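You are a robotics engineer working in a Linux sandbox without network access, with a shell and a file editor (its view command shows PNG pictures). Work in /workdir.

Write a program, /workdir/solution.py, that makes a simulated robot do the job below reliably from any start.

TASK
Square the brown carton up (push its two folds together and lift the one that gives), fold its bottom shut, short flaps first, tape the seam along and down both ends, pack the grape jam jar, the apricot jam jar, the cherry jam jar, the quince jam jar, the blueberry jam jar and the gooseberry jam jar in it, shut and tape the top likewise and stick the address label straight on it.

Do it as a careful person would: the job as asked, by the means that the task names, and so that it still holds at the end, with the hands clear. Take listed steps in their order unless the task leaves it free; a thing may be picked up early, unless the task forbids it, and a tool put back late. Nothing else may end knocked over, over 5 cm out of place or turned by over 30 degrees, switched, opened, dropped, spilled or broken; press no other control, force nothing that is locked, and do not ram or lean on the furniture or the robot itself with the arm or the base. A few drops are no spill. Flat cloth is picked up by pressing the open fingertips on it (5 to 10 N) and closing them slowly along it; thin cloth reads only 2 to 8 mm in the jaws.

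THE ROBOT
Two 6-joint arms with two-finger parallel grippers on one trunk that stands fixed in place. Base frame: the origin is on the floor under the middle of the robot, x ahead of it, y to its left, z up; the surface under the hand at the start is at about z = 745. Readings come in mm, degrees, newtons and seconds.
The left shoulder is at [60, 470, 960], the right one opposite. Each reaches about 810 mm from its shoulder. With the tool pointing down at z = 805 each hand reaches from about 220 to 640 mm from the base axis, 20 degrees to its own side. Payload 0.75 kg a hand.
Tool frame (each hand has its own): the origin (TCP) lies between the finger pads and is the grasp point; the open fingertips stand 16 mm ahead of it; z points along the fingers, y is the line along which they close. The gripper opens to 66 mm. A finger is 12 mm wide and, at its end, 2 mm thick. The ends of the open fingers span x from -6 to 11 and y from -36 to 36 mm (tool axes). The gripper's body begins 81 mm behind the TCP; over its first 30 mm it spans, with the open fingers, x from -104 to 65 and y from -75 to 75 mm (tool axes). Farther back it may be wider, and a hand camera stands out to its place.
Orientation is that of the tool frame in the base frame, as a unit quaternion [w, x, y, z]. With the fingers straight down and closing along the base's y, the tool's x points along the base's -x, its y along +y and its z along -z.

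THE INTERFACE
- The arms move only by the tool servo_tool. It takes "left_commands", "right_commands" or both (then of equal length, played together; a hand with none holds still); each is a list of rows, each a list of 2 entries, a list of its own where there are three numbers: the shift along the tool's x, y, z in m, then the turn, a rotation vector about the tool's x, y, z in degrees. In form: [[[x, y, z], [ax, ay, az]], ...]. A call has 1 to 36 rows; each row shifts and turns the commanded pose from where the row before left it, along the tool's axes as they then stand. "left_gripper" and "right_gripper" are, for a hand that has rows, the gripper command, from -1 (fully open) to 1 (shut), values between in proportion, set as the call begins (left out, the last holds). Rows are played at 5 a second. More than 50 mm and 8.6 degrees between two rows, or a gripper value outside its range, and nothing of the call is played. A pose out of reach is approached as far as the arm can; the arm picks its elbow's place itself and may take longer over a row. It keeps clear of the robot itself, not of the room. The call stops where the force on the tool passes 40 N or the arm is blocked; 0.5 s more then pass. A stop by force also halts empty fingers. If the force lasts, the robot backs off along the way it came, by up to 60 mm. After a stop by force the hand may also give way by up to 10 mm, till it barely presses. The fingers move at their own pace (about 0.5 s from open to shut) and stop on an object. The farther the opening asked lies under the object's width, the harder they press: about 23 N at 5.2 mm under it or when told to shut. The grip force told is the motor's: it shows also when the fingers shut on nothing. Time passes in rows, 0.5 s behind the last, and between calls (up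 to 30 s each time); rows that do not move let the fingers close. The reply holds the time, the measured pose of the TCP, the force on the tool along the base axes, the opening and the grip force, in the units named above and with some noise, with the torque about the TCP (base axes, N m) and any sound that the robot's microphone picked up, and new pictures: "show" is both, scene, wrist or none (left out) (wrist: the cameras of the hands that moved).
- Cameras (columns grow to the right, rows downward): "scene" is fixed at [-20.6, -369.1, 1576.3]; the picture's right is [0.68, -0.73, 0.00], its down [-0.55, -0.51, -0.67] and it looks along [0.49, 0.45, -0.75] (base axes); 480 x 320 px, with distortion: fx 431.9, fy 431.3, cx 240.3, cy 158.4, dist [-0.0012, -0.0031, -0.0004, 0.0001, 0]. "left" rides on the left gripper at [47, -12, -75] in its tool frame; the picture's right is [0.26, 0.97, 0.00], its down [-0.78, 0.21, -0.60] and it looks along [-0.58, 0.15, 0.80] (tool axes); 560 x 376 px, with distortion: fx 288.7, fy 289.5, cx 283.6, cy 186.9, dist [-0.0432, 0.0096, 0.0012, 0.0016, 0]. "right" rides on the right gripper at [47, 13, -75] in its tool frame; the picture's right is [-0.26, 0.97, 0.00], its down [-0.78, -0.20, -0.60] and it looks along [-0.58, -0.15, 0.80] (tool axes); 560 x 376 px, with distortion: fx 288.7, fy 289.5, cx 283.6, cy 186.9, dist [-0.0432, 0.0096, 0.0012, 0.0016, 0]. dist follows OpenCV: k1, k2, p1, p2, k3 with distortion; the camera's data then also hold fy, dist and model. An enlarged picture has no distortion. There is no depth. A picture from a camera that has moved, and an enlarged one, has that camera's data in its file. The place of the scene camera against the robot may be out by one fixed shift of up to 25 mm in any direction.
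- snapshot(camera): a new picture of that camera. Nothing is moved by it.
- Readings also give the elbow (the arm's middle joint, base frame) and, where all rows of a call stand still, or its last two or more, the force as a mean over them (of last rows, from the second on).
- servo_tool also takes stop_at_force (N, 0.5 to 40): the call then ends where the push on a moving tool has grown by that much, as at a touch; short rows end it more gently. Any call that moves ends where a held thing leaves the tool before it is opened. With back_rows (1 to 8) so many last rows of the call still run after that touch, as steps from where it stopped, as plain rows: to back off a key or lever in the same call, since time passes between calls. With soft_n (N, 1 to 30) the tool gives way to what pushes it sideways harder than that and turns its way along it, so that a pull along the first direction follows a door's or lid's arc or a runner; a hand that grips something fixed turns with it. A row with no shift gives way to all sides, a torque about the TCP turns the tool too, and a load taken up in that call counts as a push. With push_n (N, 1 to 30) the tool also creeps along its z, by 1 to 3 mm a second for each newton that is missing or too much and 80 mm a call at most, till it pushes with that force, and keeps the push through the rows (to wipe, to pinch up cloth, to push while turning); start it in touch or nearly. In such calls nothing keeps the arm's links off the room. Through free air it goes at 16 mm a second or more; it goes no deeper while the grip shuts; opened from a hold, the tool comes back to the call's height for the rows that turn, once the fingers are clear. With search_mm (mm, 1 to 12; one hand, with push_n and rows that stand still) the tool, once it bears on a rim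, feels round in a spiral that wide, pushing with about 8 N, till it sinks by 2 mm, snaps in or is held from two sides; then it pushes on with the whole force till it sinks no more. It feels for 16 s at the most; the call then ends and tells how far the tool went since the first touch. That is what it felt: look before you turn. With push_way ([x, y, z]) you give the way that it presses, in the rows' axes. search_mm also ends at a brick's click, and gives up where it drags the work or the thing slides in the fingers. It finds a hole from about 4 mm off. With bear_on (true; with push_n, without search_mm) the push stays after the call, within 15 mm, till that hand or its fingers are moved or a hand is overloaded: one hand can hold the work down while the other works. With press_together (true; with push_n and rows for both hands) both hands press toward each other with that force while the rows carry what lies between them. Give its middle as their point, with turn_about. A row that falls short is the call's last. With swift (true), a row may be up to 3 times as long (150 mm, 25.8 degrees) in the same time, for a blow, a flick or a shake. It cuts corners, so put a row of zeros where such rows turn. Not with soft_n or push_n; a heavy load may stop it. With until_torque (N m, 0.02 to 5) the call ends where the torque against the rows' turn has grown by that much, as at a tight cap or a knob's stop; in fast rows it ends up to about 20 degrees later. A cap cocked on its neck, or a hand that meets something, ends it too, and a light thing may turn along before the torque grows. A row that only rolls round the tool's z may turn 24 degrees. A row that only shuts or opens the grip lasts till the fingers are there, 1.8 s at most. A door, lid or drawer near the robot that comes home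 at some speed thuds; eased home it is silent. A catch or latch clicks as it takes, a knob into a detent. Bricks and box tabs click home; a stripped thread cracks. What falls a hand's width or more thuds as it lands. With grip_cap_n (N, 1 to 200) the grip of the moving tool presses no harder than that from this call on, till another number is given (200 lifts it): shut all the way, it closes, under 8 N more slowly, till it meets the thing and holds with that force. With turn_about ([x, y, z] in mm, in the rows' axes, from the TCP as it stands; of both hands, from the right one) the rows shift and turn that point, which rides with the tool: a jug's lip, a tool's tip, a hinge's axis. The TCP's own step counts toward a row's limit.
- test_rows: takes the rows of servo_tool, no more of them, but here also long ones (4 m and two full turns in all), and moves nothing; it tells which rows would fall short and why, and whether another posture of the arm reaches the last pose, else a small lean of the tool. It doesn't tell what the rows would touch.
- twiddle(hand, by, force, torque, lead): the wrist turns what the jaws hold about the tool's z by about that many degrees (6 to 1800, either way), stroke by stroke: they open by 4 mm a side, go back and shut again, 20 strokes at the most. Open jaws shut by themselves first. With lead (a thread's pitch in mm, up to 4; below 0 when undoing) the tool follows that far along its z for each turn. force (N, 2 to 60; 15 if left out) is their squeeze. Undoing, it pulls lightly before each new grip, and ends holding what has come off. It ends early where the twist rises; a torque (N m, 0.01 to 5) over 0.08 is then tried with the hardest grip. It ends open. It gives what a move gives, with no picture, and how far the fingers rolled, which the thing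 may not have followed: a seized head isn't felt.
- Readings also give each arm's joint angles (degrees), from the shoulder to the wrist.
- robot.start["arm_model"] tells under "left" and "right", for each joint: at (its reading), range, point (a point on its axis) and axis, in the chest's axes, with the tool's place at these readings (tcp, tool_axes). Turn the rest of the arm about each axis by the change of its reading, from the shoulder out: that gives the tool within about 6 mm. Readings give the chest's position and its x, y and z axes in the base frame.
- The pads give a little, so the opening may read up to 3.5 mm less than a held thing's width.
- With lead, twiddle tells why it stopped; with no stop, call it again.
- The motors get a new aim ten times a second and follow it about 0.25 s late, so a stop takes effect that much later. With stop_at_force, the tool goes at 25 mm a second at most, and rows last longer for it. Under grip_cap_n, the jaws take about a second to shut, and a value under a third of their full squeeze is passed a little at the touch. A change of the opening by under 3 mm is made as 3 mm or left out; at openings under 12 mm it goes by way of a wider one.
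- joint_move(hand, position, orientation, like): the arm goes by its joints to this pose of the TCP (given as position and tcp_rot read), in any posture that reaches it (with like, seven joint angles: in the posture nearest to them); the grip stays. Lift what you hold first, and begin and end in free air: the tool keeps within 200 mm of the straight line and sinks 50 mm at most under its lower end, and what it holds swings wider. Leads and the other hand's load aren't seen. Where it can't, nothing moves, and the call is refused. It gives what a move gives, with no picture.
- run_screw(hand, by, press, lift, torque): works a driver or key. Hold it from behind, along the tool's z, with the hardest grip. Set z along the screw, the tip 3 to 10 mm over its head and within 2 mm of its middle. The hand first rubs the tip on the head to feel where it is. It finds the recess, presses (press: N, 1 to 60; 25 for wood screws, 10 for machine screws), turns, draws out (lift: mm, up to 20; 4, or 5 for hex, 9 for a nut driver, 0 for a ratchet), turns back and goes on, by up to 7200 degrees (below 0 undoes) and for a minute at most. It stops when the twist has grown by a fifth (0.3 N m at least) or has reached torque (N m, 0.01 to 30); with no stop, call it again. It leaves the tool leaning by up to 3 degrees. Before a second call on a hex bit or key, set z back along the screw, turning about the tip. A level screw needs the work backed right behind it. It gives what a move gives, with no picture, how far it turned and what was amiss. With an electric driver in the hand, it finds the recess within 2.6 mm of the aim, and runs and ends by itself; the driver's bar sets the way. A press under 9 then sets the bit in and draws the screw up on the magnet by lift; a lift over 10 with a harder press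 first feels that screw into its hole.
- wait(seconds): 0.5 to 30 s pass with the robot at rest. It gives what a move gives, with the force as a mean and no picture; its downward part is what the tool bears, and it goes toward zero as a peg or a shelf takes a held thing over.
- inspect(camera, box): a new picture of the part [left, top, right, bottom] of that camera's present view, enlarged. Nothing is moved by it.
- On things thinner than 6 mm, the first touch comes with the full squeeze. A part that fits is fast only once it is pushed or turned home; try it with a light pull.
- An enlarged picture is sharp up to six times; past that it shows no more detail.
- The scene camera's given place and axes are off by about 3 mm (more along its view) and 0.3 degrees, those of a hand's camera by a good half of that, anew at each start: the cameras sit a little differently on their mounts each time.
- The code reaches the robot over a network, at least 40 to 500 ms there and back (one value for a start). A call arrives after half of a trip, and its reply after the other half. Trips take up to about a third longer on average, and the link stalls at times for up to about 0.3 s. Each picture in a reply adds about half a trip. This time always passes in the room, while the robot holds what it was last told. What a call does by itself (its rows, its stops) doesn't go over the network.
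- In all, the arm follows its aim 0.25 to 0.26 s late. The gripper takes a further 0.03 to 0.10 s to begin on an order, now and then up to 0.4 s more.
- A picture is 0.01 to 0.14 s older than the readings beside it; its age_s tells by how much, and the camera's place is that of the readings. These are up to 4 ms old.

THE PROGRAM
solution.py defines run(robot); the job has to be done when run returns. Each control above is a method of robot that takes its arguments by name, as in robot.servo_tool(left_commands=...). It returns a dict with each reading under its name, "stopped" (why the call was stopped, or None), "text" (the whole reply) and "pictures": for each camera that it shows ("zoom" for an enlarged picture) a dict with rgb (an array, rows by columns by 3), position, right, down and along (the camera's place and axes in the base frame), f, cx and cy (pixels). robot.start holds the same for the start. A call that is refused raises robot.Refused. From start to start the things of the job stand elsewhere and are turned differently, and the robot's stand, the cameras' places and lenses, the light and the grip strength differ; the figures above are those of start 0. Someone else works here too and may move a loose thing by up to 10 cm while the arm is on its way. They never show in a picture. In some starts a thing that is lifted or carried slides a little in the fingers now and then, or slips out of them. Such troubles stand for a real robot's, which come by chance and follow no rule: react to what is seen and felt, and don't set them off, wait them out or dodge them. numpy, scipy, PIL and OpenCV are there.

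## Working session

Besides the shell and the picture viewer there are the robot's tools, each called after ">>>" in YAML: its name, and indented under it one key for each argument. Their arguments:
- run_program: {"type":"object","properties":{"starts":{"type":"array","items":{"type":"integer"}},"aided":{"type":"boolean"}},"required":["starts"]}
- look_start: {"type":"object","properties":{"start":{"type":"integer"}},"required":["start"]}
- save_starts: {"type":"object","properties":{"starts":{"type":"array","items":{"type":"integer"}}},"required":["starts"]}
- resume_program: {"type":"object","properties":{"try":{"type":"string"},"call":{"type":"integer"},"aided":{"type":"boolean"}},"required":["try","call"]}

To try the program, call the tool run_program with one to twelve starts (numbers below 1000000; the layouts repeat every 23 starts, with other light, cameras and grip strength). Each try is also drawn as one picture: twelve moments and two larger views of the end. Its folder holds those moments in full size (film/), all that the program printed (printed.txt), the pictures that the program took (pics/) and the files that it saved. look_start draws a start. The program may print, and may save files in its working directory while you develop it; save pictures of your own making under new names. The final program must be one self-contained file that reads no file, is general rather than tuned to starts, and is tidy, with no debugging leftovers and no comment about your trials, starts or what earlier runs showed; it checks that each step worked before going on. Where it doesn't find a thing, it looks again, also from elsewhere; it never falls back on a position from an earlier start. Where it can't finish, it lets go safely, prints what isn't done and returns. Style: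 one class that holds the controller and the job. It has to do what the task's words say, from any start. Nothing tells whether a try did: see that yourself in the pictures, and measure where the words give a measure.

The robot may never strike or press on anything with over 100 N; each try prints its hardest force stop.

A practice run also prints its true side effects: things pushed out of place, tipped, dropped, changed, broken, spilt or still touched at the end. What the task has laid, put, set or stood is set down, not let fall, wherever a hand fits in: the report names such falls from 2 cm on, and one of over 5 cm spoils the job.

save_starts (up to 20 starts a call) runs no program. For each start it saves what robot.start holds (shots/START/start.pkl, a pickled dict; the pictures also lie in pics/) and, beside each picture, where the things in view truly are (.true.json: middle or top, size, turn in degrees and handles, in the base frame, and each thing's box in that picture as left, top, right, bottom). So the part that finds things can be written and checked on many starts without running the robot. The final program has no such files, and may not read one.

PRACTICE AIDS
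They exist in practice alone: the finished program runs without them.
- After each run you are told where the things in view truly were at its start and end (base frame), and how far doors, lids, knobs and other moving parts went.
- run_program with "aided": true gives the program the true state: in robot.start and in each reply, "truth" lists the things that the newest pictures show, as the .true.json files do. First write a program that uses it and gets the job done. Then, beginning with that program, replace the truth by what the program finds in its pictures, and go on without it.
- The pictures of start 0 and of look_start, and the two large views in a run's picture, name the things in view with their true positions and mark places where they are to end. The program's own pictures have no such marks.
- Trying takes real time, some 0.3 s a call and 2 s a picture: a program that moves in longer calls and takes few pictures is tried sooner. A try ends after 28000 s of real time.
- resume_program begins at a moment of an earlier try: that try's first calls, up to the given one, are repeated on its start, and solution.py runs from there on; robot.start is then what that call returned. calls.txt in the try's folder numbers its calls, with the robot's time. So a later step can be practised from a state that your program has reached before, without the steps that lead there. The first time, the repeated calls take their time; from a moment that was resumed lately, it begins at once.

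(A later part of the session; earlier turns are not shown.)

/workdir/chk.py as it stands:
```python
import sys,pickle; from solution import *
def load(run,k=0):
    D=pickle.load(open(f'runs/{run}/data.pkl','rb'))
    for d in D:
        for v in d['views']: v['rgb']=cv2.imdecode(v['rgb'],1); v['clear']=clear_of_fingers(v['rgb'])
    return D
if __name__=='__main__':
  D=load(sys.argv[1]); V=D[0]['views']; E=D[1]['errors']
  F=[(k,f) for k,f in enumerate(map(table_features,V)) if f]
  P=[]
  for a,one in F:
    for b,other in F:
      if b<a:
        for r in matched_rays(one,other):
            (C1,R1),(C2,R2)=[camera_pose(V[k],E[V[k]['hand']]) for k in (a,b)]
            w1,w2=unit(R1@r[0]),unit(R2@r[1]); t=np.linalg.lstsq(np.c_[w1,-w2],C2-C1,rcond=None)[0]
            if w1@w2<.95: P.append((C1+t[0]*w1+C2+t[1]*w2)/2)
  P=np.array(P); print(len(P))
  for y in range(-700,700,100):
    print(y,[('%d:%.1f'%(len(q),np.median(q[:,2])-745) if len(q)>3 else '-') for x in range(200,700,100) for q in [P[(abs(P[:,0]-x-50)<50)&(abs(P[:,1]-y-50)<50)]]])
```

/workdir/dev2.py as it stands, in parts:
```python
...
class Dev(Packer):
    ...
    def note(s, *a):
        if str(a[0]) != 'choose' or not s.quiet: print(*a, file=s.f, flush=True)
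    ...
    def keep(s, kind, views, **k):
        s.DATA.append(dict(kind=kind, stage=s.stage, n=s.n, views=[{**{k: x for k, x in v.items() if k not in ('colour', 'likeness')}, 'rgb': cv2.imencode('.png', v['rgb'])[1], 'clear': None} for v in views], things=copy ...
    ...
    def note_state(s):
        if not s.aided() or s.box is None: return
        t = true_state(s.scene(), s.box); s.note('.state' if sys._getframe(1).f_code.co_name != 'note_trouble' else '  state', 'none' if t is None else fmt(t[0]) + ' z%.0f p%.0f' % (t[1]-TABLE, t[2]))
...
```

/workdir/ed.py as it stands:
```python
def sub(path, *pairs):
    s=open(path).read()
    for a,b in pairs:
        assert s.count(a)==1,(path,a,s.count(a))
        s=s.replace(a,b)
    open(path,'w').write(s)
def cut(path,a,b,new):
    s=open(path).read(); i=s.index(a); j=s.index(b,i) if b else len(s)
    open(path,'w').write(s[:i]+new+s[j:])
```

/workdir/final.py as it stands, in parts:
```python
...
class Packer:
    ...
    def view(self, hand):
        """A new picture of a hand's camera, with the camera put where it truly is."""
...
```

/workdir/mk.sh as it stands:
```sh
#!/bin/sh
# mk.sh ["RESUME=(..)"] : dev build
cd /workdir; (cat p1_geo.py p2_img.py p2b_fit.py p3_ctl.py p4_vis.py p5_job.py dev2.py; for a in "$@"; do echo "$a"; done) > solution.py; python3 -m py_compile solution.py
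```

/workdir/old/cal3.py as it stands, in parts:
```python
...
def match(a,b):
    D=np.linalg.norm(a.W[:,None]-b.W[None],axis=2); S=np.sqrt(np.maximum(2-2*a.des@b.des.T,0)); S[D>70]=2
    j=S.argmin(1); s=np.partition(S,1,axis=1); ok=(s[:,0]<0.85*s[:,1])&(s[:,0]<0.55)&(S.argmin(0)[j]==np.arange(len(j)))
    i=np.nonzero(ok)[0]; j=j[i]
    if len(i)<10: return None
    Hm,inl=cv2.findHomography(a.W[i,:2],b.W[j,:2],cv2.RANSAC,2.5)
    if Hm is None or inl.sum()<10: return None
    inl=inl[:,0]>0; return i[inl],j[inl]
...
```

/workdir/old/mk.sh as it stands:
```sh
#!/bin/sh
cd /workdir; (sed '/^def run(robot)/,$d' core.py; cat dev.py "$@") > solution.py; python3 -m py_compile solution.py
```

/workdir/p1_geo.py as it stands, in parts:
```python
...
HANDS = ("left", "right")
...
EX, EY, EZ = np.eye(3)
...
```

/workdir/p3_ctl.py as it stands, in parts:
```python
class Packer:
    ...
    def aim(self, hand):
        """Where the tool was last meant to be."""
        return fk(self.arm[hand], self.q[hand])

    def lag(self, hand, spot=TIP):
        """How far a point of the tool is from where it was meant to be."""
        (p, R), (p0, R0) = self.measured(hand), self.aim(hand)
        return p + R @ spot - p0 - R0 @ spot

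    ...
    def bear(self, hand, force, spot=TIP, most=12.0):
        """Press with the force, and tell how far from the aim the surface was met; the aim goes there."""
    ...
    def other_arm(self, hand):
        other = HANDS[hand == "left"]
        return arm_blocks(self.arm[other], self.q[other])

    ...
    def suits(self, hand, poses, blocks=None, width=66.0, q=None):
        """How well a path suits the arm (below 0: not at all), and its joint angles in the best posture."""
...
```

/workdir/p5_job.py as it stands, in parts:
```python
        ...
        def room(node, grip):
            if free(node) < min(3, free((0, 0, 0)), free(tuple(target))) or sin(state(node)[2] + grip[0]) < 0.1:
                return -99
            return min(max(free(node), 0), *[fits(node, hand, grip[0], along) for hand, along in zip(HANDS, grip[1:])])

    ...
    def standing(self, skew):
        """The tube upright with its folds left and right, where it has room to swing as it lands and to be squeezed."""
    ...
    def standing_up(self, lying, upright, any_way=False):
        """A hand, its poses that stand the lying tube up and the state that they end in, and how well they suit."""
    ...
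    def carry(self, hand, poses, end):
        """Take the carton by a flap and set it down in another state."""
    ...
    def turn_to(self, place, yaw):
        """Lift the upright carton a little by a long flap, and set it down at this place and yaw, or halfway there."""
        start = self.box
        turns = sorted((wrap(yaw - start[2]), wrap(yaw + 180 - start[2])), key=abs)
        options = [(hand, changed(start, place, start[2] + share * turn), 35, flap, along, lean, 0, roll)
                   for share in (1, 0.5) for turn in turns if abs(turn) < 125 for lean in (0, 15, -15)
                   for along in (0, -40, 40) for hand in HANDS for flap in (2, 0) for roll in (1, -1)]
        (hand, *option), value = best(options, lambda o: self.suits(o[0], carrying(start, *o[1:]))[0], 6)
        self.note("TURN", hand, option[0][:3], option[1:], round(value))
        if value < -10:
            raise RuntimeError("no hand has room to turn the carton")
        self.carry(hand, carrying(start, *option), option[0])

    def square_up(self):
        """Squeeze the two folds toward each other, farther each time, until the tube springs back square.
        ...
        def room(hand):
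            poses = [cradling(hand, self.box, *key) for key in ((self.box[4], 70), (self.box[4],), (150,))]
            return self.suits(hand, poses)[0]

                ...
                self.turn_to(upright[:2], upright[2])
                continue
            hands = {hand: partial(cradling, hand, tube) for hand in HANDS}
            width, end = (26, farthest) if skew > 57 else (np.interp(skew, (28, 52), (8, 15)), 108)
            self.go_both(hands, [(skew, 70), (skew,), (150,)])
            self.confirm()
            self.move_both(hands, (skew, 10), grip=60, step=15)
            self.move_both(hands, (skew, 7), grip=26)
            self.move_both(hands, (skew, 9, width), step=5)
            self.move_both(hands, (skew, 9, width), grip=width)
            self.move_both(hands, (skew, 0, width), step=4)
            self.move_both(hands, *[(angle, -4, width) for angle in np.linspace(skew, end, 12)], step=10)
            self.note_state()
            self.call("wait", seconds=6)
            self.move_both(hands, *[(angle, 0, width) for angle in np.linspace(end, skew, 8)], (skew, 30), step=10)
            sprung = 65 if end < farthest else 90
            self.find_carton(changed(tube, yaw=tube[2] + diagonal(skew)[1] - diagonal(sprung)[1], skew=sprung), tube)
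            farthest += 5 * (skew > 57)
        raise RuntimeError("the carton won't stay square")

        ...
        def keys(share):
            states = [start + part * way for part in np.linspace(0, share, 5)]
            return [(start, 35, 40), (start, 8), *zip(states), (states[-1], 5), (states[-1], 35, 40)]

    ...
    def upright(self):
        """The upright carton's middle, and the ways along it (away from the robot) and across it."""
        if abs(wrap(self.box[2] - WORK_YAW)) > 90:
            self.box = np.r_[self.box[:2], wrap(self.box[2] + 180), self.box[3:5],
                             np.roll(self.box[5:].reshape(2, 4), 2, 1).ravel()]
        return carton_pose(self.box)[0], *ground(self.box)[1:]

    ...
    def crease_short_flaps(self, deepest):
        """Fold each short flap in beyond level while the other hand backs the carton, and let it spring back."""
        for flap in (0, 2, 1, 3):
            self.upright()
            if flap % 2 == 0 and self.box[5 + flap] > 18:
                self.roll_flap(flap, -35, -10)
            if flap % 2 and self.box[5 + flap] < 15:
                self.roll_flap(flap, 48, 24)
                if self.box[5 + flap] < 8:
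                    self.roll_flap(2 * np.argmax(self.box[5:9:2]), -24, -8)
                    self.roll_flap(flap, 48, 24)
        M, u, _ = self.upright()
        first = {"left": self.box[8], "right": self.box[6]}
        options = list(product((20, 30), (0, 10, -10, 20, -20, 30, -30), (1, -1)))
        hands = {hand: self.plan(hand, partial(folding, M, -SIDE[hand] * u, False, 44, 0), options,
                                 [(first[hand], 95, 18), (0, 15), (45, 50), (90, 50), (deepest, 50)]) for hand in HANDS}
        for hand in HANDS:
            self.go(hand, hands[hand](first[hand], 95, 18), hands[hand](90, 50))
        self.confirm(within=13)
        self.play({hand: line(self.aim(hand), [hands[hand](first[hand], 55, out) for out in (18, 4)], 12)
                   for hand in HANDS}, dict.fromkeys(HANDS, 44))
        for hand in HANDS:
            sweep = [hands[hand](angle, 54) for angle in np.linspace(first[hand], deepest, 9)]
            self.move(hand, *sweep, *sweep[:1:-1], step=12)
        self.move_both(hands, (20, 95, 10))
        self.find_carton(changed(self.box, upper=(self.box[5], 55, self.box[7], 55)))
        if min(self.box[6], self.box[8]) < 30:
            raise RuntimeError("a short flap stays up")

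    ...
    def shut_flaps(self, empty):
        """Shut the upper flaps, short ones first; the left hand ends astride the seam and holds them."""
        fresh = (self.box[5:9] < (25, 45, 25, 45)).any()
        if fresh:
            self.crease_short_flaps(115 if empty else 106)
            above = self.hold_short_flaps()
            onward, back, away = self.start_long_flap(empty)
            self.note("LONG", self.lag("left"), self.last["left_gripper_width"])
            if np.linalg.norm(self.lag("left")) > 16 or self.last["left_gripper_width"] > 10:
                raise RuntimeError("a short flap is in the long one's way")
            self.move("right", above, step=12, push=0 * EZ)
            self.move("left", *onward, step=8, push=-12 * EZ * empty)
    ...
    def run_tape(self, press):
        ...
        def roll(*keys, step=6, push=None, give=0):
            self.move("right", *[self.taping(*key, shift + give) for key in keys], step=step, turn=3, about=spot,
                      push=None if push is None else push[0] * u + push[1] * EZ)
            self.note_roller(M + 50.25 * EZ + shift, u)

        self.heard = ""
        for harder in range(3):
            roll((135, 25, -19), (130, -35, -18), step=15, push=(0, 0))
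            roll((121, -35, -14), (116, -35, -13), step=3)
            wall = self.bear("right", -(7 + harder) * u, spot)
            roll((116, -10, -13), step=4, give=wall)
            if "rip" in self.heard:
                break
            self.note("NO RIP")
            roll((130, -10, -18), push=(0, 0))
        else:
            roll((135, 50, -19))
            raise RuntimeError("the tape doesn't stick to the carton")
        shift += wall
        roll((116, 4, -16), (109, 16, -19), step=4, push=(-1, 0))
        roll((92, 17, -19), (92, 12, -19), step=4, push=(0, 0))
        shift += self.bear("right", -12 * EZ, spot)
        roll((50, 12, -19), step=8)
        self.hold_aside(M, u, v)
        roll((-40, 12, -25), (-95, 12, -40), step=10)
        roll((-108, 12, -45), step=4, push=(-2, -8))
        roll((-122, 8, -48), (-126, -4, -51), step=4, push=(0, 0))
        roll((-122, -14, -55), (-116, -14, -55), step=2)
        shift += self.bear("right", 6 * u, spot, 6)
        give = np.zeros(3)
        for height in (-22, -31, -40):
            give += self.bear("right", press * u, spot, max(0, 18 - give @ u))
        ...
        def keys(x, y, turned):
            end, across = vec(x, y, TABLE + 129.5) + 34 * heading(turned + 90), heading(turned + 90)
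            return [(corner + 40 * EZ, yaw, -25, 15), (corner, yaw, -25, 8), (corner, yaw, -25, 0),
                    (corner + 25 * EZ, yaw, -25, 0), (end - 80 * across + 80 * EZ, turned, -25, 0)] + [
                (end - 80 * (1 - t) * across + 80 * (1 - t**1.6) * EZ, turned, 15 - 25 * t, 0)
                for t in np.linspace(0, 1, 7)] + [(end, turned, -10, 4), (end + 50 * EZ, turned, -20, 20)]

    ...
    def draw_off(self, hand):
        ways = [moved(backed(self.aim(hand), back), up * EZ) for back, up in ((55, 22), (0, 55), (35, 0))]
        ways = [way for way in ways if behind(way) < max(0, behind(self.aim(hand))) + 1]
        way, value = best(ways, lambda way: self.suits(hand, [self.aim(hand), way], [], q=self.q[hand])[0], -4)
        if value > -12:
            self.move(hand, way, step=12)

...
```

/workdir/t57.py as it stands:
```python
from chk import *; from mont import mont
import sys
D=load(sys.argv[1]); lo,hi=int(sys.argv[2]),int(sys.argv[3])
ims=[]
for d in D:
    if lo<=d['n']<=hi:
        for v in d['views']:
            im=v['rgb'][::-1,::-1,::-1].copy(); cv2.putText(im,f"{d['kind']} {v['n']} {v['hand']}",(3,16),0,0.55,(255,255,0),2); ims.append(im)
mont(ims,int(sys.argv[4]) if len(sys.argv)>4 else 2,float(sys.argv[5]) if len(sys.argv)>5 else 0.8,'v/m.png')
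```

View /workdir/v/m.png

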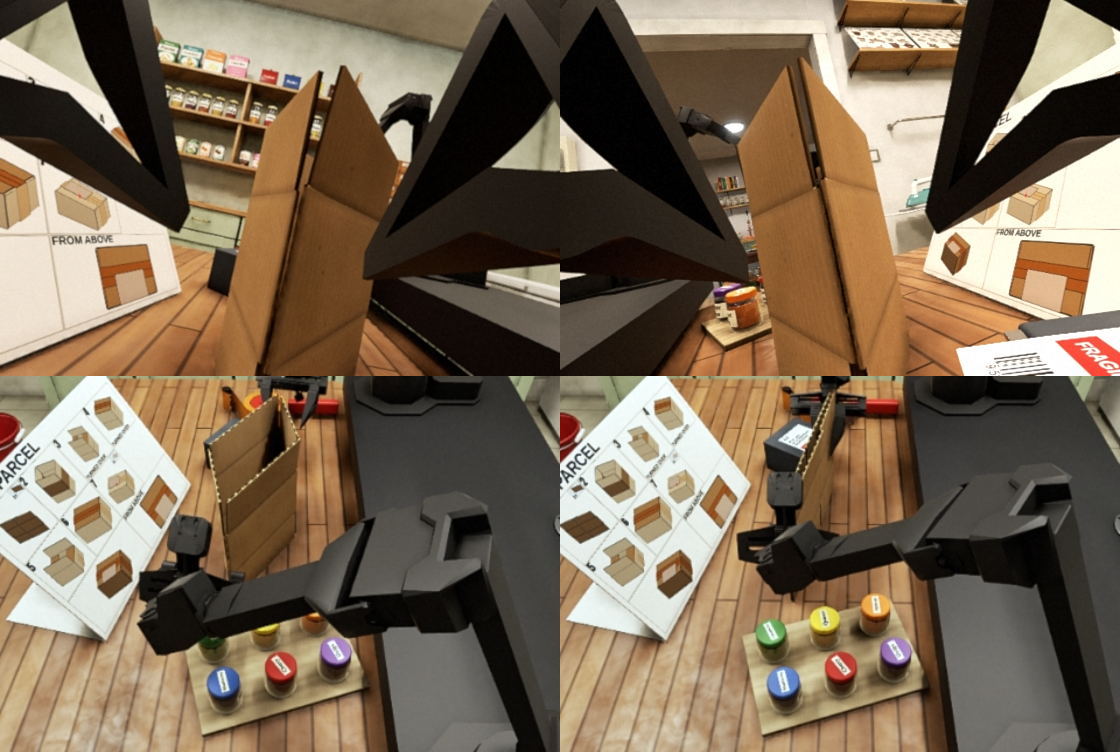

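```bash
cd /workdir && cat > /tmp/test.py <<'E'
def TEST(b):
    mb=b.move_both
    def move_both(makers,*keys,**k):
        if len(keys)==12:
            for part in (keys[:2],keys[2:4],keys[4:7],keys[7:]): move_both(makers,*part,**k)
            return
        mb(makers,*keys,**k); b.note_state(); b.keep('sq',[b.view(h) for h in HANDS])
    b.move_both=move_both
    way,_=b.standing_up(b.box,b.standing(b.box[4])); b.carry(*way)
    fc=b.find_carton
    def stop(*a,**k): raise KeyError('stop')
    b.find_carton=stop
    b.square_up()
E
./mk.sh MAXTROUBLE=3 "RESUME=('129_start235',1)" "AT=(103,(352,-10,6.1,90,36.4))" "UNTIL=2" "$(cat /tmp/test.py)"
```

```text
(no output)
```

>>> resume_program:
  try: "129_start235"
  call: 103
  aided: true

```text
start 235: the program ran to its end; ended at 365 s after 62 calls; force stops 0; side effects: jam carton is still touched; jam carton right is still touched; jam carton back is still touched; jam carton left is still touched; picture: runs/139_start235/film.png
truly, at the start (base frame, mm): grape jam jar middle [246.0, 241.0, 783.0], turned -63.0 degrees; brown carton inside top [295.0, -126.0, 818.0], turned -3.0 degrees; apricot jam jar middle [274.0, 156.0, 783.0], turned -85.0 degrees; cherry jam jar middle [329.0, 269.0, 783.0], turned -51.0 degrees; quince jam jar middle [358.0, 184.0, 783.0], turned -76.0 degrees; blueberry jam jar middle [412.0, 297.0, 783.0], turned -71.0 degrees; gooseberry jam jar middle [441.0, 212.0, 783.0], turned -59.0 degrees; address label middle [411.0, -288.0, 820.0], turned -122.0 degrees; brown carton front top flap middle [303.0, 0.0, 747.0], turned to 0.0 degrees (shut 90.0, open 0.0); brown carton left top flap middle [272.0, -2.0, 753.0], turned to 0.0 degrees (shut 90.0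, open 0.0); brown carton back top flap middle [442.0, -8.0, 756.0], turned to 0.0 degrees (shut 90.0, open 0.0); brown carton left wall middle [268.0, -82.0, 753.0], turned to 2.0 degrees (shut 90.0, open 0.0); brown carton back wall middle [437.0, -92.0, 756.0], turned to 178.0 degrees (shut 90.0, open 0.0); brown carton right top flap middle [472.0, -14.0, 749.0], turned to -0.0 degrees (shut 90.0, open 0.0); brown carton left bottom flap middle [263.0, -162.0, 753.0], turned to 0.0 degrees (shut 90.0, open 0.0); brown carton front bottom flap middle [293.0, -167.0, 747.0], turned to 0.0 degrees (shut 90.0, open 0.0)
truly, at the end (base frame, mm): brown carton middle [441.0, -89.0, 864.0], turned 35.0 degrees; grape jam jar middle [245.0, 244.0, 783.0], turned -64.0 degrees; apricot jam jar middle [273.0, 158.0, 783.0], turned -86.0 degrees; cherry jam jar middle [329.0, 271.0, 783.0], turned -52.0 degrees; quince jam jar middle [357.0, 187.0, 783.0], turned -77.0 degrees; blueberry jam jar middle [413.0, 299.0, 783.0], turned -72.0 degrees; gooseberry jam jar middle [441.0, 213.0, 783.0], turned -60.0 degrees; brown carton left wall middle [301.0, -105.0, 864.0], turned to 108.5 degrees (shut 90.0, open 0.0); brown carton right wall middle [466.0, 13.0, 864.0], turned to 108.5 degrees (shut 90.0, open 0.0); brown carton right bottom flap middle [466.0, 13.0, 944.0], turned to -0.0 degrees (shut 90.0, open 0.0); brown carton left bottom flap middle [301.0, -106.0, 944.0], turned to -0.6 degrees (shut 90.0, open 0.0); brown carton back wall middle [326.0, -3.0, 864.0], turned to 71.5 degrees (shut 90.0, open 0.0); brown carton back bottom flap middle [324.0, -1.0, 948.0], turned to -4.9 degrees (shut 90.0, open 0.0); brown carton front bottom flap middle [441.0, -89.0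, 948.0], turned to -0.0 degrees (shut 90.0, open 0.0); brown carton left top flap middle [300.0, -106.0, 784.0], turned to -1.4 degrees (shut 90.0, open 0.0); brown carton right top flap middle [466.0, 12.0, 784.0], turned to 1.2 degrees (shut 90.0, open 0.0)
truly, parts that move: brown carton front top flap turns from 90 (shut) to 0 (open) degrees: 0 at the start, 0 to 0 on the way, 0 at the end; brown carton left top flap turns from 90 (shut) to 0 (open) degrees: 0 at the start, -1.4 to 1.2 on the way, -1.4 at the end; brown carton back top flap turns from 90 (shut) to 0 (open) degrees: 0 at the start, -0.2 to 1.5 on the way, -0.2 at the end; brown carton left wall turns from 90 (shut) to 0 (open) degrees: 2 at the start, 2 to 108.5 on the way, 108.5 at the end; brown carton back wall turns from 90 (shut) to 0 (open) degrees: 178 at the start, 71.5 to 178 on the way, 71.5 at the end; brown carton right top flap turns from 90 (shut) to 0 (open) degrees: -0 at the start, -0 to 1.2 on the way, 1.2 at the end; brown carton left bottom flap turns from 90 (shut) to 0 (open) degrees: 0 at the start, -0.6 to 0 on the way, -0.6 at the end; brown carton front bottom flap turns from 90 (shut) to 0 (open) degrees: 0 at the start, 0 to 0 on the way, -0 at the end
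EXC  RuntimeError('stopped in row 7 (left hand): the held thing left the tool; the commanded pose is now the measured one')
```

```bash
cd /workdir && cut -c1-170 runs/139_start235/log.txt | sed -n '16,60p'
```

```text
.123 p park:1290 |r [289 -294 1132] e[1.3 1.7 0.2] F[5 3 2] w66
  BOX 382 -49 y57.7 r0 k46.0 [-1 0 -4 -2|2 0 0 -0] 0.82/416 err 2 -1 1 -0 -0 -1 0 0 -2
.127 s square_up:1738 |l [435 163 896] e[0.7 -2.1 7.4] F[2 0 4] w66
.128 s square_up:1738 |r [508 -374 1017] e[0.7 2 7.6] F[2 2 4] w66
.129 s square_up:1738 |r [333 -262 892] e[3.1 1.6 4 ] F[1 2 2] w66
.conf 383 -49 y57.4 r0 k45.4 [0 1 -5 -3|2 1 -0 -0] 0.84/195
.133 p square_up:1740 |l [418 107 889] e[-2.9 0.3 0.2] F[-6 2 -1] w60 |r [342 -205 888] e[-1.6 0.1 -0.1] F[-2 0 -1] w60
.state 380 -48 y56.8 r0 k46.4 [-0 -0 -5 -1|2 0 0 -1] z119 p-0
.137 p square_up:1741 |l [419 104 890] e[-0.6 0.1 1.6] F[-5 3 0] w26 |r [345 -203 889] e[-0.1 -0.1 0.2] F[0 1 -1] w26
.state 381 -48 y56.8 r-0 k46.4 [-0 -0 -5 -1|2 1 0 -1] z119 p-0
.141 p square_up:1742 |l [422 120 888] e[-0.3 -0.4 0.1] F[1 1 0] w26 |r [342 -219 888] e[0.1 0.1 -0.1] F[3 0 -1] w26
.state 381 -48 y56.8 r-0 k46.4 [-0 -0 -5 -1|2 1 0 -1] z119 p-0
.145 p square_up:1743 |l [422 120 889] e[-0.8 -0.4 0.9] F[-2 2 0] w13 |r [343 -219 888] e[1.5 0 0 ] F[2 1 -3] w13
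.state 381 -48 y56.8 r-0 k46.4 [-0 -0 -5 -1|2 1 0 -1] z119 p-0
.149 p square_up:1744 |l [421 113 889] e[0.4 1 0.1] F[-4 3 0] w13 |r [344 -212 888] e[0.2 -1.4 -0.5] F[-1 -2 0] w13
.state 381 -48 y57.8 r-0 k46.5 [-0 -0 -5 -1|2 1 0 -1] z119 p0
.153 p square_up:1745 |l [422 109 889] e[3.6 3.2 0.2] F[-2 3 -1] w14 |r [346 -206 888] e[0.5 -2 -0.8] F[-3 -2 0] w14
.state 383 -47 y54.3 r-0 k54.5 [-0 -0 -5 -1|2 1 0 -1] z119 p0
.157 p square_up:1745 |l [422 105 889] e[5.4 4.9 0.1] F[3 0 1] w14 |r [348 -201 888] e[0.8 -2.3 -0.8] F[-2 -1 -2] w14
.state 384 -46 y50.9 r-0 k62.6 [-0 -0 -5 -1|2 1 0 -1] z119 p0
.161 p square_up:1745 |l [418 93 888] e[5 4.9 0 ] F[3 1 0] w14 |r [351 -189 888] e[-0.1 -2.4 -0.8] F[-1 -3 -1] w14
.state 383 -46 y44.3 r0 k79.6 [-0 -0 -5 -1|2 1 0 -1] z119 p0
.165 p square_up:1745 |l [410 67 888] e[5 5.6 0 ] F[0 0 1] w13 |r [359 -163 886] e[0.4 -2.3 -2.2] F[0 -1 -2] w13 STOP stopped in row 7 (left hand): the held thing left th
EXC square_up:1745/move_both:2723/move_both:2725/move_both:1118/play:1101/check:1070 RuntimeError('stopped in row 7 (left hand): the held thing left the tool; the command
```

```bash
cd /workdir && python3 - <<'E'
from ed import *
sub('p5_job.py',
("""            self.move_both(hands, (skew, 9, width), step=5)
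            self.move_both(hands, (skew, 9, width), grip=width)
            self.move_both(hands, (skew, 0, width), step=4)
""","""            self.move_both(hands, (skew, 5, width), step=5)
            self.move_both(hands, (skew, 5, width), grip=width)
            self.move_both(hands, (skew, 0, width), step=4)
            if sum(np.linalg.norm(self.lag(hand)[:2]) for hand in HANDS) > 6.5:
                raise RuntimeError("a fold hasn't gone between the fingers")
"""))
E
python3 - <<'E'
import glob,re,numpy as np
for f in sorted(glob.glob('/workdir/runs/1[123][0-9]_start*/log.txt')):
    L=[l for l in open(f) if re.match(r'\.\d+ p square_up:.*\|l.*\|r',l)]
    o=[]
    for i in range(4,len(L),7):
        e=[np.array(x.split(),float) for x in re.findall(r' e\[([^]]*)\]',L[i])]
        o.append(round(sum(np.linalg.norm(x[:2]) for x in e),1))
    if o: print(f.split('/')[3][4:],*o,end=' | ')
E
echo; grep -l "roller" runs/1*/log.txt | tail -30 | tr '\n' ' '
```

```text
start0 62.0 | start29 6.6 2.6 | start13 1.6 | start47 3.0 1.5 0.9 2.4 | start48 12.8 0.9 3.6 9.6 34.7 | start52 8.5 | start56 5.3 | start57 9.2 | start58 9.8 | start59 1.5 2.0 12.1 4.7 2.1 | start60 5.3 | start61 5.6 2.7 2.3 2.8 4.8 | start62 9.3 | start47 3.0 3.1 | start70 3.0 3.4 | start71 5.6 7.6 22.0 | start77 2.9 3.3 | start80 2.3 2.0 | start82 3.6 2.7 | start84 2.2 3.2 3.1 | start86 2.8 2.2 | start87 2.3 4.2 | start89 2.1 1.9 | start90 1.8 2.1 | start91 3.5 2.3 | start107 3.3 3.4 2.4 | start113 2.0 3.3 | start184 3.2 2.2 4.0 | start185 3.2 3.1 | start186 1.7 1.5 | start189 4.3 3.2 | start190 2.1 3.1 | start192 4.3 3.2 | start194 1.7 3.3 | start199 4.4 2.4 | start200 3.1 2.0 | start202 5.2 3.5 | start206 3.2 1.3 | start212 7.0 2.8 1.6 | start233 2.7 3.5 | start234 1.9 2.5 | start237 0.8 1.9 | start239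 4.1 2.9 | start241 3.2 4.0 | start242 1.6 3.1 | start243 4.1 4.1 | start244 2.3 3.0 | start248 3.5 2.8 3.8 | start249 2.1 2.4 | start251 0.7 3.1 2.3 | start235 1.4 1.4 | start235 1.3 1.9 | start235 2.2 2.2 | start253 1.5 2.2 | start254 2.7 3.3 | start255 1.1 1.7 | start258 2.3 2.1 | start259 1.8 1.6 | start261 3.5 3.9 | start263 2.0 2.9 | start268 2.5 4.8 | start269 3.1 3.7 | start270 2.8 2.4 | start273 2.6 2.0 | start275 2.4 2.1 | start235 7.7 | start235 2.5 | 
runs/115_start3/log.txt runs/115_start9/log.txt runs/116_start26/log.txt runs/116_start9/log.txt runs/117_start26/log.txt runs/117_start9/log.txt runs/118_start0/log.txt runs/119_start19/log.txt runs/119_start29/log.txt runs/119_start4/log.txt runs/119_start7/log.txt runs/120_start52/log.txt runs/120_start56/log.txt runs/120_start57/log.txt runs/120_start58/log.txt runs/120_start60/log.txt runs/120_start62/log.txt runs/122_start70/log.txt runs/122_start71/log.txt runs/122_start77/log.txt runs/122_start80/log.txt runs/122_start82/log.txt runs/122_start84/log.txt runs/122_start86/log.txt runs/122_start87/log.txt runs/122_start89/log.txt runs/122_start90/log.txt runs/122_start91/log.txt runs/123_start80/log.txt runs/124_start80/log.txt 
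```

```bash
cd /workdir && python3 - <<'E'
import glob,re,numpy as np
for f in sorted(glob.glob('/workdir/runs/12[02]_start*/log.txt')):
    L=[l for l in open(f) if l.startswith(('.   roller','MARK shut'))]
    for i,l in enumerate(L):
        if l.startswith('MARK shut1') and len(L)>i+7:
            print(f.split('/')[3][4:],' | '.join(re.sub(r'\s+',' ',re.sub(r'\.|roller|vs model','',x)).replace('[ ','[').replace(' ]',']').replace('-0 ','0 ').replace('-0]','0]').strip() for x in (L[i+2],L[i+3],L[i+5],L[i+6])))
            break
E
cat /tmp/w.py
```

```text
start52 [120 -1 -36] [-2 1 3] box [-5 3 0] | [116 -2 -9] [3 2 2] box [2 3 0] | [93 0 16] [3 4 3] box [2 3 0] | [55 -3 12] [2 2 3] box [3 3 3]
start56 [118 3 -37] [-2 -2 3] box [-2 -5 0] | [114 4 -8] [10 -1 4] box [7 -4 0] | [87 8 16] [3 3 2] box [7 -4 0] | [52 1 12] [3 -1 2] box [7 -5 2]
start57 [115 0 -41] [-3 -3 -4] box [-2 -1 0] | [115 0 -14] [9 0 -2] box [5 -1 0] | [89 4 12] [5 1 -3] box [5 -1 0] | [56 -2 12] [6 -2 -3] box [5 -1 -3]
start58 [115 3 -40] [-2 3 -1] box [-2 0 0] | [116 3 -12] [7 3 0] box [4 1 0] | [91 6 12] [4 5 -1] box [4 1 0] | [57 1 12] [6 1 0] box [4 0 0]
start60 [116 -1 -38] [2 -6 2] box [1 -3 0] | [115 1 -10] [12 -1 3] box [10 -2 0] | [86 3 15] [6 1 0] box [10 -2 0] | [52 1 12] [5 2 1] box [10 -2 0]
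start62 [116 2 -36] [-6 1 1] box [-6 2 0] | [116 5 -9] [3 7 3] box [1 2 0] | [92 3 14] [1 5 2] box [1 2 0] | [53 -1 12] [-1 2 2] box [1 2 2]
start70 [118 -2 -35] [3 -4 5] box [0 -3 0] | [114 2 -6] [13 -1 6] box [12 -2 0] | [87 3 15] [8 1 3] box [12 -2 0] | [50 -1 12] [7 -2 4] box [12 -3 4]
start71 [116 -1 -37] [-2 -4 2] box [-3 -2 0] | [116 1 -9] [8 1 4] box [4 -2 0] | [90 4 18] [2 0 3] box [4 -2 0] | [54 0 12] [3 0 3] box [4 -2 3]
start77 [119 1 -40] [-2 2 1] box [-3 1 0] | [117 6 -12] [12 8 2] box [5 1 0] | [92 10 14] [3 10 0] box [5 1 0] | [57 3 12] [5 5 1] box [5 1 0]
start80 [117 -1 -35] [-2 -7 4] box [-2 -4 0] | [115 -2 -5] [17 -7 5] box [10 -3 0] | [84 0 14] [4 -4 2] box [10 -3 0] | [50 -4 12] [4 -5 2] box [10 -3 2]
start82 [118 -3 -37] [-7 -7 3] box [-9 -5 0] | [116 0 -10] [0 -3 3] box [-4 -5 0] | [95 0 15] [-1 -6 3] box [-4 -5 0] | [61 0 12] [-1 -5 3] box [-4 -5 3]
start84 [115 -1 -40] [2 -1 3] box [2 1 0] | [113 1 -10] [5 0 4] box [4 0 0] | [95 1 15] [6 1 3] box [4 0 0] | [57 -1 12] [5 0 3] box [4 0 4]
start86 [119 4 -37] [-4 -2 1] box [-7 -3 0] | [114 3 -11] [-1 0 1] box [-2 -4 1] | [92 3 14] [-2 1 1] box [-2 -3 0] | [56 2 12] [-1 1 1] box [-2 -3 0]
start87 [117 -6 -37] [1 -8 4] box [0 -3 0] | [116 -5 -8] [5 -8 5] box [2 -3 0] | [92 -4 17] [2 -6 5] box [2 -3 0] | [55 -2 12] [2 -6 4] box [2 -2 5]
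start89 [114 3 -38] [-5 -4 1] box [-4 -4 0] | [114 2 -11] [9 -2 2] box [4 -4 0] | [90 5 14] [5 1 0] box [4 -4 0] | [55 0 12] [4 -2 0] box [4 -4 0]
start90 [117 2 -36] [-4 -2 3] box [-6 -2 0] | [114 2 -8] [4 2 4] box [3 -2 0] | [91 2 15] [3 1 3] box [3 -2 0] | [55 1 12] [1 0 3] box [3 -2 3]
start91 [117 -2 -39] [1 -3 1] box [0 -2 0] | [115 4 -11] [14 2 1] box [10 -2 0] | [90 7 12] [8 3 0] box [10 -2 0] | [53 -1 12] [9 -2 1] box [10 -2 0]
import re,glob,sys,numpy as np
for f in sorted(glob.glob('runs/136_start*/log.txt')+glob.glob('runs/129_start*/log.txt')):
    L=open(f).read().split('\n')
    for i,l in enumerate(L):
        if l.startswith('MARK shut1'):
            box=[x for x in L[:i] if x.startswith('  BOX')][-1].split(); yaw=float(box[3][1:]); u=np.array([np.cos(np.radians(yaw)),np.sin(np.radians(yaw)),0])
            hold=[x for x in L[:i] if '|l' in x and 'shut_flaps' in x][-1]
            seg=L[i:i+70]; sw=[x for x in seg if x.startswith('SWERVE')][-1]; R=[x for x in seg if re.search(r'run_tape|bear',x) and '|r' in x]
            def num(x,k): return np.array([float(a) for a in re.search(k+r'\[([^\]]*)\]',x)[1].split()])
            if len(R)<4: continue
            p0=num(R[1],r'\|r ')-num(R[1],' e'); k=2
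            while 'bear' in R[k]: k+=1
            far=(num(R[k-1],r'\|r ')-p0)@u
            while k<len(R) and 'bear' not in R[k]: k+=1
            if k>=len(R): continue
            p1=num(R[k-1],r'\|r ')-num(R[k-1],' e')
            while k<len(R) and 'bear' in R[k]: k+=1
            print(f[5:17],box[1:6],sw[7:],'hold e',num(hold,' e'),'F',num(hold,' F'),'far %.0f top %.0f'%(far,(num(R[k-1],r'\|r ')-p1)[2]),[x.split()[1] for x in seg if 'give' in x])
```

```bash
cd /workdir && grep -vE "^\." runs/136_start269/log.txt | awk '/heard ripsnap/,0' | cut -c1-200 | head -50; python3 t57.py 136_start269 305 330 3 0.6
```

```text
heard ripsnap
  seat [46.9 -6.7 47. ] 0.19 
  seat [ 47.  -11.1  40.8] 0.35 
  BOX 291 41 y-9.1 r0 k90.8 [90 90 90 90|1 2 1 -1] 0.67/316
  tape 0.5217391304347826 [np.float64(0.0), np.float64(0.6)]
  BOX 291 41 y-9.2 r0 k91.1 [22 89 60 89|0 4 6 0] 0.87/320
SHOVE [ 44.1 -31.2 -26.3] caging (1, 0) 6
  BOX 336 11 y-34.3 r0 k91.0 [22 85 50 87|-0 2 2 1] 0.80/499
ROLL ('left', 15, -20, -1) 5
  BOX 337 12 y-34.8 r0 k91.1 [-7 85 51 86|-2 2 2 2] 0.80/438
ROLL ('left', 15, 20, -1) 6
  CONF 336 12 y-34.5 r0 k91.9 [-15 85 52 85|-2 2 2 2] 0.53/179
TROUBLE shut_flaps:1921/crease_short_flaps:1851/roll_flap:1838/pinch:1681 the jaws missed the flap call 352
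  BOX 375 27 y-38.2 r0 k91.2 [-5 85 50 86|-7 1 1 1] 0.84/895
  BOX 375 27 y-38.6 r0 k91.4 [-6 86 50 86|-8 1 1 1] 0.83/476
SHOVE [-40.3 -17.2   3.1] caging (1, 0) 38
  BOX 337 11 y-33.8 r0 k91.6 [-9 85 50 86|-7 1 1 1] 0.79/437
ROLL ('left', 15, 20, -1) 8
TROUBLE shut_flaps:1921/crease_short_flaps:1851/roll_flap:1838/pinch:1681 the jaws missed the flap call 391
  BOX 359 16 y-31.2 r0 k90.4 [6 82 27 83|-7 5 1 1] 0.87/914
  BOX 360 17 y-31.7 r0 k90.4 [6 82 27 83|-8 5 1 1] 0.89/465
SHOVE [-24.8  -6.8  -3.8] caging (1, 0) 38
  BOX 336 9 y-34.4 r0 k90.2 [5 82 28 83|-8 3 1 1] 0.86/446
ROLL ('left', 0, 10, -1) 21
  BOX 333 10 y-35.1 r0 k89.3 [6 79 -6 80|-8 2 -1 1] 0.80/393
TROUBLE close_end:2160/shut_flaps:1921/crease_short_flaps:1863/go:1276 the right arm finds no free way call 443
  BOX 319 21 y-34.8 r0 k89.3 [5 54 -5 57|-8 2 -1 1] 0.85/797
  BOX 320 21 y-35.3 r0 k89.9 [5 55 -5 56|-8 2 -0 1] 0.87/376
TURN left [335.   10.  -35.5] [35, 2, 0, 0, 0, 1] 50
  BOX 341 20 y-36.4 r0 k89.3 [4 55 -5 56|-8 2 -0 1] 0.82/422
TROUBLE close_end:2160/shut_flaps:1921/crease_short_flaps:1863/go:1276 the right arm finds no free way call 478
TROUBLE draw_off:2478/move:1103/play:1099/check:1068 stopped in row 9 (left hand): the force on the tool passed its limit at 40 N (the readings are from after the stop) (hand on the other arm); the co
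TROUBLE let_go:2489/draw_off:2478/move:1103/play:1079 the right hand can't reach its place call 483
TROUBLE draw_off:2478/move:1103/play:1099/check:1068 stopped in row 4 (left hand): the force on the tool passed its limit at 40 N (the readings are from after the stop) (hand on the other arm); the co
END t1011 calls 496 real 1327 cpu 89
```

View /workdir/v/m.png

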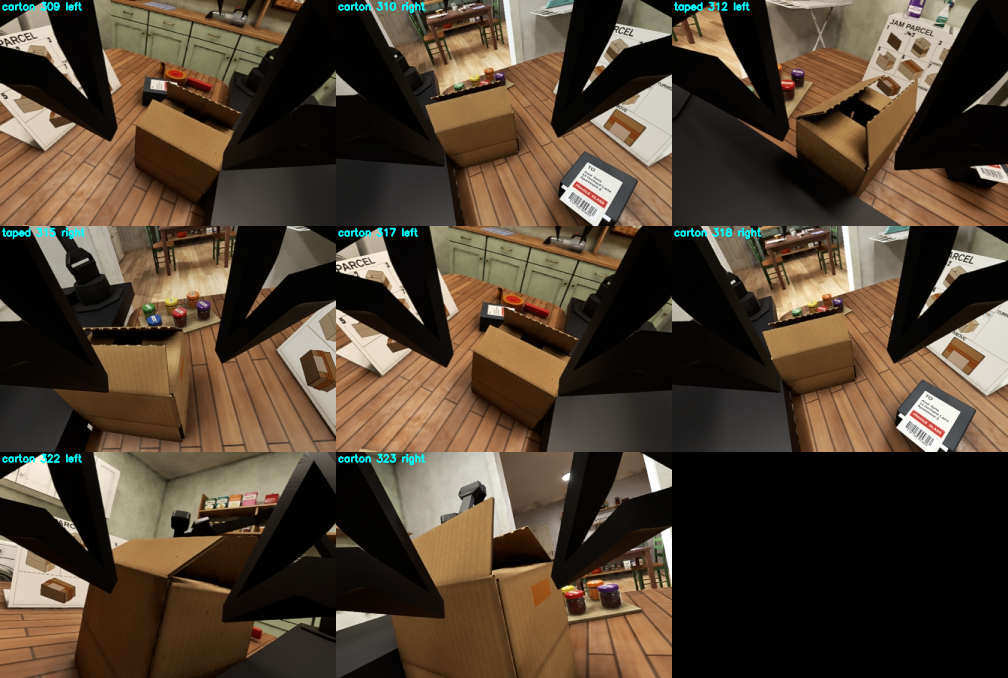

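```bash
cd /workdir && python3 - <<'E'
from ed import *
sub('p5_job.py',
("""            wall = self.bear("right", -(7 + harder) * u, spot)
""","""            wall = self.bear("right", -(7 + harder) * u, spot, 12 + 5 * harder)
"""),
("""        roll((92, 17, -19), (92, 12, -19), step=4, push=(0, 0))
        shift += self.bear("right", -12 * EZ, spot)
        roll((50, 12, -19), step=8)
""","""        for along in (92, 76, 60):
            roll((along + 3, 18, -19), (along, 12, -19), step=4, push=(0, 0))
            top = self.bear("right", -12 * EZ, spot)
            if top[2] > -9:
                break
            self.note("BEHIND THE EDGE")
            roll((along + 8, 18, -19), step=4, push=(0, 0))
        shift += top
        roll((50, 12, -19), step=8)
"""),
("""        M, u, _ = self.upright()
        first = {"left": self.box[8], "right": self.box[6]}
""","""        M, u, _ = self.upright()
        if min(self.box[6], self.box[8]) > 45:
            return
        first = {"left": min(self.box[8], 30), "right": min(self.box[6], 30)}
"""),
("""        fresh = (self.box[5:9] < (25, 45, 25, 45)).any()
""","""        fresh = self.box[6:9:2].min() < 45 or self.box[5:9:2].max() < 25
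"""),
("""self.suits(hand, [self.aim(hand), way], [], q=self.q[hand])[0], -4)""","""self.suits(hand, [self.aim(hand), way], self.other_arm(hand), q=self.q[hand])[0], -4)"""))
sub('p3_ctl.py',
("""        if value < -10:
            raise RuntimeError(f"the {hand} hand can't reach its place")
        legs""","""        if value < -10 or self.room(hand, angles[0], self.other_arm(hand)) < -8:
            raise RuntimeError(f"the {hand} hand can't reach its place")
        legs"""))
E
python3 /tmp/w.py; grep -n "def draw_off" -A8 p5_job.py
```

```text
129_start233 ['337', '7', 'y-35.0', 'r0', 'k92.9'] (-13, -3) 3 hold e [ 2.8  0.9 -1. ] F [ 1. -4. 15.] far -16 top -2 ['2', '2', '2']
129_start234 ['327', '10', 'y-32.0', 'r0', 'k92.6'] (-13, -5) 4 hold e [ 1.5  0.5 -1.6] F [ 0.  2. 16.] far -13 top -6 ['2', '2', '2']
129_start237 ['327', '16', 'y-34.2', 'r0', 'k93.1'] (-13, -2) 1 hold e [ 1.6 -0.2 -1. ] F [ 1. -3. 14.] far -28 top -1 []
129_start237 ['364', '-4', 'y-44.3', 'r0', 'k91.4'] (-15, 6) 1 hold e [-1.1  1.  -1.1] F [-4.  5. 15.] far -9 top -5 ['18', '18', '18']
129_start239 ['316', '23', 'y-35.0', 'r0', 'k93.8'] (-15, 2) 4 hold e [ 1.9  2.6 -1.4] F [-1.  2. 12.] far -15 top 6 ['0', '0', '0']
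129_start241 ['327', '19', 'y-31.5', 'r0', 'k92.8'] (-15, -2) 2 hold e [ 0.8  0.8 -1.7] F [ 1. -2. 14.] far -15 top 2 ['0', '0', '0']
129_start242 ['307', '21', 'y-31.1', 'r0', 'k92.7'] (-13, -3) 0 hold e [ 0.7  1.3 -3.6] F [ 2. -3. 14.] far -17 top -2 ['0', '2', '2']
129_start243 ['332', '9', 'y-33.9', 'r0', 'k91.8'] (-13, -3) 1 hold e [2.2 1.4 0.3] F [ 1.  3. 15.] far -18 top -3 ['0', '2', '2']
129_start244 ['330', '12', 'y-36.8', 'r0', 'k92.7'] (-15, 1) 4 hold e [ 2.3  1.3 -0.7] F [ 1.  2. 15.] far -17 top -1 ['2', '2', '2']
129_start248 ['316', '14', 'y-33.6', 'r0', 'k92.6'] (-13, -2) 1 hold e [ 1.3  0.4 -1. ] F [ 1. -1. 14.] far -20 top -2 ['3', '3', '3']
129_start249 ['334', '16', 'y-33.5', 'r0', 'k92.8'] (-13, -3) 0 hold e [1.9 0.  0.5] F [ 1. -3. 15.] far -12 top -1 ['0', '0', '0']
129_start251 ['318', '10', 'y-31.2', 'r0', 'k92.6'] (-13, -4) 1 hold e [ 1.1 -0.3 -0.2] F [ 1.  1. 14.] far -20 top 1 ['0', '0', '2']
136_start253 ['319', '3', 'y-33.9', 'r0', 'k92.5'] (-13, -3) 4 hold e [ 0.6  1.4 -0.9] F [-1.  5. 14.] far -15 top -0 ['0', '0', '0']
136_start254 ['321', '11', 'y-33.0', 'r0', 'k92.7'] (-13, -2) 1 hold e [ 2.8  1.6 -0.6] F [ 1.  2. 15.] far -14 top 3 ['0', '0', '0']
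136_start255 ['329', '8', 'y-35.7', 'r0', 'k93.3'] (-13, -1) 2 hold e [ 1.5  0.9 -1.2] F [ 0.  1. 14.] far -13 top -4 ['11', '17', '17']
136_start258 ['335', '-22', 'y-36.7', 'r0', 'k93.2'] (-13, -3) 2 hold e [ 2.2 -0.5  0. ] F [ 1.  0. 15.] far -14 top 2 ['2', '2', '2']
136_start259 ['330', '15', 'y-35.2', 'r0', 'k92.3'] (-15, 0) 5 hold e [ 1.7  1.6 -2.1] F [ 1. -1. 13.] far -14 top 1 ['0', '0', '2']
136_start261 ['313', '14', 'y-33.3', 'r0', 'k93.5'] (-13, -2) 1 hold e [ 2.2 -0.6  0.2] F [ 1. -3. 15.] far -13 top 3 ['2', '2', '2']
136_start263 ['319', '23', 'y-34.2', 'r0', 'k93.0'] (-15, 0) 8 hold e [ 1.4  0.  -1.7] F [ 1. -2. 14.] far -14 top -3 ['2', '2', '2']
136_start268 ['331', '7', 'y-33.3', 'r0', 'k92.7'] (-13, -3) 1 hold e [ 1.2 -0.4  0. ] F [ 2. -5. 16.] far -15 top -3 ['6']
136_start269 ['321', '13', 'y-28.1', 'r0', 'k93.0'] (-15, -5) 2 hold e [ 1.2  0.  -0.3] F [ 1.  1. 14.] far -19 top -23 ['18', '18', '18']
136_start270 ['318', '10', 'y-34.2', 'r0', 'k93.3'] (-13, -2) 3 hold e [ 2.4  1.6 -1.6] F [ 1.  2. 13.] far -11 top -2 ['0', '0', '0']
136_start273 ['326', '16', 'y-33.4', 'r0', 'k93.1'] (-13, -2) 1 hold e [ 1.8  1.  -1.2] F [ 0.  2. 13.] far -22 top -2 []
136_start273 ['347', '2', 'y-32.5', 'r0', 'k93.4'] (-13, -6) 3 hold e [ 1.   1.1 -1. ] F [ 0.  1. 13.] far -22 top -4 ['3', '6', '8']
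136_start275 ['331', '13', 'y-35.0', 'r0', 'k93.0'] (-13, -2) 2 hold e [ 1.1  0.4 -0.4] F [ 0. -2. 14.] far -16 top -1 ['0', '0', '0']
1001:    def draw_off(self, hand):
1002-        ways = [moved(backed(self.aim(hand), back), up * EZ) for back, up in ((55, 22), (0, 55), (35, 0))]
1003-        ways = [way for way in ways if behind(way) < max(0, behind(self.aim(hand))) + 1]
1004-        way, value = best(ways, lambda way: self.suits(hand, [self.aim(hand), way], self.other_arm(hand), q=self.q[hand])[0], -4)
1005-        if value > -12:
1006-            self.move(hand, way, step=12)
1007-
1008-    def let_go(self, *hands):
1009-        """Put back what the hands hold, open them, and draw them off the work."""
```

```bash
cd /workdir && awk '/MARK shut1/,0' runs/136_start273/log.txt | grep -vE "^\.[0-9]+ s|park|\.see|glide|take_gun|put_gun" | cut -c1-150 | sed -n '5,42p'; awk '/MARK shut1/,0' runs/136_start270/log.txt | grep -E "run_tape|bear" | cut -c1-150 | head -11
```

```text
SWERVE (-13, -2) 0
  seat [46.5 -1.2 38.7] 0.25 
SWERVE (-13, -2) 1
.281 p tape_end:2168 |l [306 31 930] e[0.2 0.3 -0.9] F[0 1 15] w66
.282 p run_tape:2080 |r [416 -38 1068] e[0.8 -0.8 0 ] F[3 1 -4] w22
.283 p run_tape:2081 |r [422 -30 1067] e[-1.3 0 -2 ] F[-1 -2 -5] w22
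.284 p bear:1138 |r [416 -25 1068] e[-7.5 5.3 -1.5] F[1 -4 -7] w22
.285 p bear:1143 |r [407 -19 1068] e[-7.8 5.5 -1.2] F[3 -3 -6] w23
.286 p bear:1143 |r [405 -18 1068] e[-7.8 6 -1.2] F[3 -2 -5] w23
.287 p run_tape:2083 |r [404 -17 1092] e[-9.2 6.5 -2.1] F[0 -5 -8] w23
NO RIP
.288 p run_tape:2087 |r [412 -36 1093] e[-2.7 1.9 0.4] F[-2 0 -6] w22
.289 p run_tape:2080 |r [413 -36 1067] e[-2.5 1 -1.2] F[-3 -1 -6] w22
.290 p run_tape:2081 |r [423 -30 1067] e[0.1 0.4 -2.2] F[4 3 -2] w22
.291 p bear:1138 |r [411 -20 1067] e[-12.6 10.1 -2.3] F[2 -1 -6] w23
.292 p bear:1143 |r [405 -17 1067] e[-7.9 6.8 -1.7] F[8 4 -4] w23
.293 p run_tape:2083 |r [405 -17 1092] e[-8.6 6.2 -2.1] F[7 0 -4] w23
NO RIP
.294 p run_tape:2087 |r [413 -35 1094] e[-2 2.9 0.7] F[3 4 -4] w22
.295 p run_tape:2080 |r [413 -36 1067] e[-2 1 -1.6] F[1 1 -4] w22
.296 p run_tape:2081 |r [421 -30 1067] e[-1.9 0.4 -2.4] F[-4 -3 -8] w22
.297 p bear:1138 |r [409 -20 1067] e[-13.9 9.9 -2 ] F[3 -4 -5] w23
.298 p bear:1143 |r [402 -16 1067] e[-10.8 7.8 -1.7] F[5 -1 -5] w23
.299 p run_tape:2083 |r [401 -15 1091] e[-12.2 8.5 -2.7] F[2 -4 -7] w24
NO RIP
.300 p run_tape:2087 |r [413 -35 1093] e[-2.3 2.9 0.5] F[2 3 -5] w22
.301 p run_tape:2089 |r [414 -38 1152] e[-1.6 1.7 -0.2] F[2 4 -1] w22
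TROUBLE wrapped:2699/close_end:2162/tape_end:2169/run_tape:2090 the tape doesn't stick to the carton call 301
.302 p let_go:2488 |l [306 30 936] e[0.8 -1.1 5.4] F[0 3 1] w66
.303 p draw_off:2478 |l [305 32 985] e[-0.6 1.4 -0.5] F[-2 5 -3] w66
.304 p let_go:2485 |r [413 -40 1165] e[-2.3 0.6 -2.3] F[-4 -6 -10] w22
  seat [46.9 -4.3 46.4] 0.31 
  seat [46.9 -5.7 46.9] 0.57 
.313 p draw_off:2478 |r [355 -484 827] e[-0.4 2.2 -0.4] F[-1 2 3] w56
.314 p let_go:2488 |r [355 -485 828] e[-0.2 1.8 -0.3] F[-1 1 2] w66
.315 p draw_off:2478 |r [355 -486 882] e[-1 0.5 -0.4] F[-1 2 -1] w66
  BOX 324 19 y-33.8 r0 k92.4 [90 90 90 90|1 4 2 -0] 0.67/771
  BOX 324 18 y-34.0 r0 k92.6 [52 87 54 88|1 4 1 -1] 0.76/487
.278 p run_tape:2080 |r [412 -43 1069] e[2 -2.6 0.8] F[2 2 -4] w22
.279 p run_tape:2081 |r [416 -34 1067] e[-2.4 -1 -1.3] F[-3 -3 -6] w22
.280 p bear:1138 |r [413 -32 1068] e[-4.9 1.3 -0.9] F[2 -4 -6] w22 HEARD rip
.281 p bear:1143 |r [410 -30 1068] e[-4.3 1.1 -0.6] F[2 -5 -6] w22
.282 p bear:1143 |r [409 -29 1068] e[-3.8 0.7 -0.3] F[3 -4 -8] w22
.283 p bear:1143 |r [408 -28 1068] e[-3.3 0.3 -0.2] F[2 -4 -7] w22
.284 p run_tape:2083 |r [408 -26 1091] e[-3.5 2.6 -2.4] F[6 0 -5] w22 HEARD rip
.285 p run_tape:2092 |r [380 -23 1119] e[-1.8 1.6 0.8] F[4 5 -1] w22
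.286 p run_tape:2093 |r [367 -15 1113] e[-0.7 -0.4 -1 ] F[2 1 -5] w22
.287 p bear:1138 |r [367 -15 1111] e[-0.6 -1.1 -3 ] F[0 2 3] w22 HEARD rip
.288 p bear:1143 |r [367 -15 1112] e[-0.3 -0.9 0.1] F[-1 -4 1] w22
```

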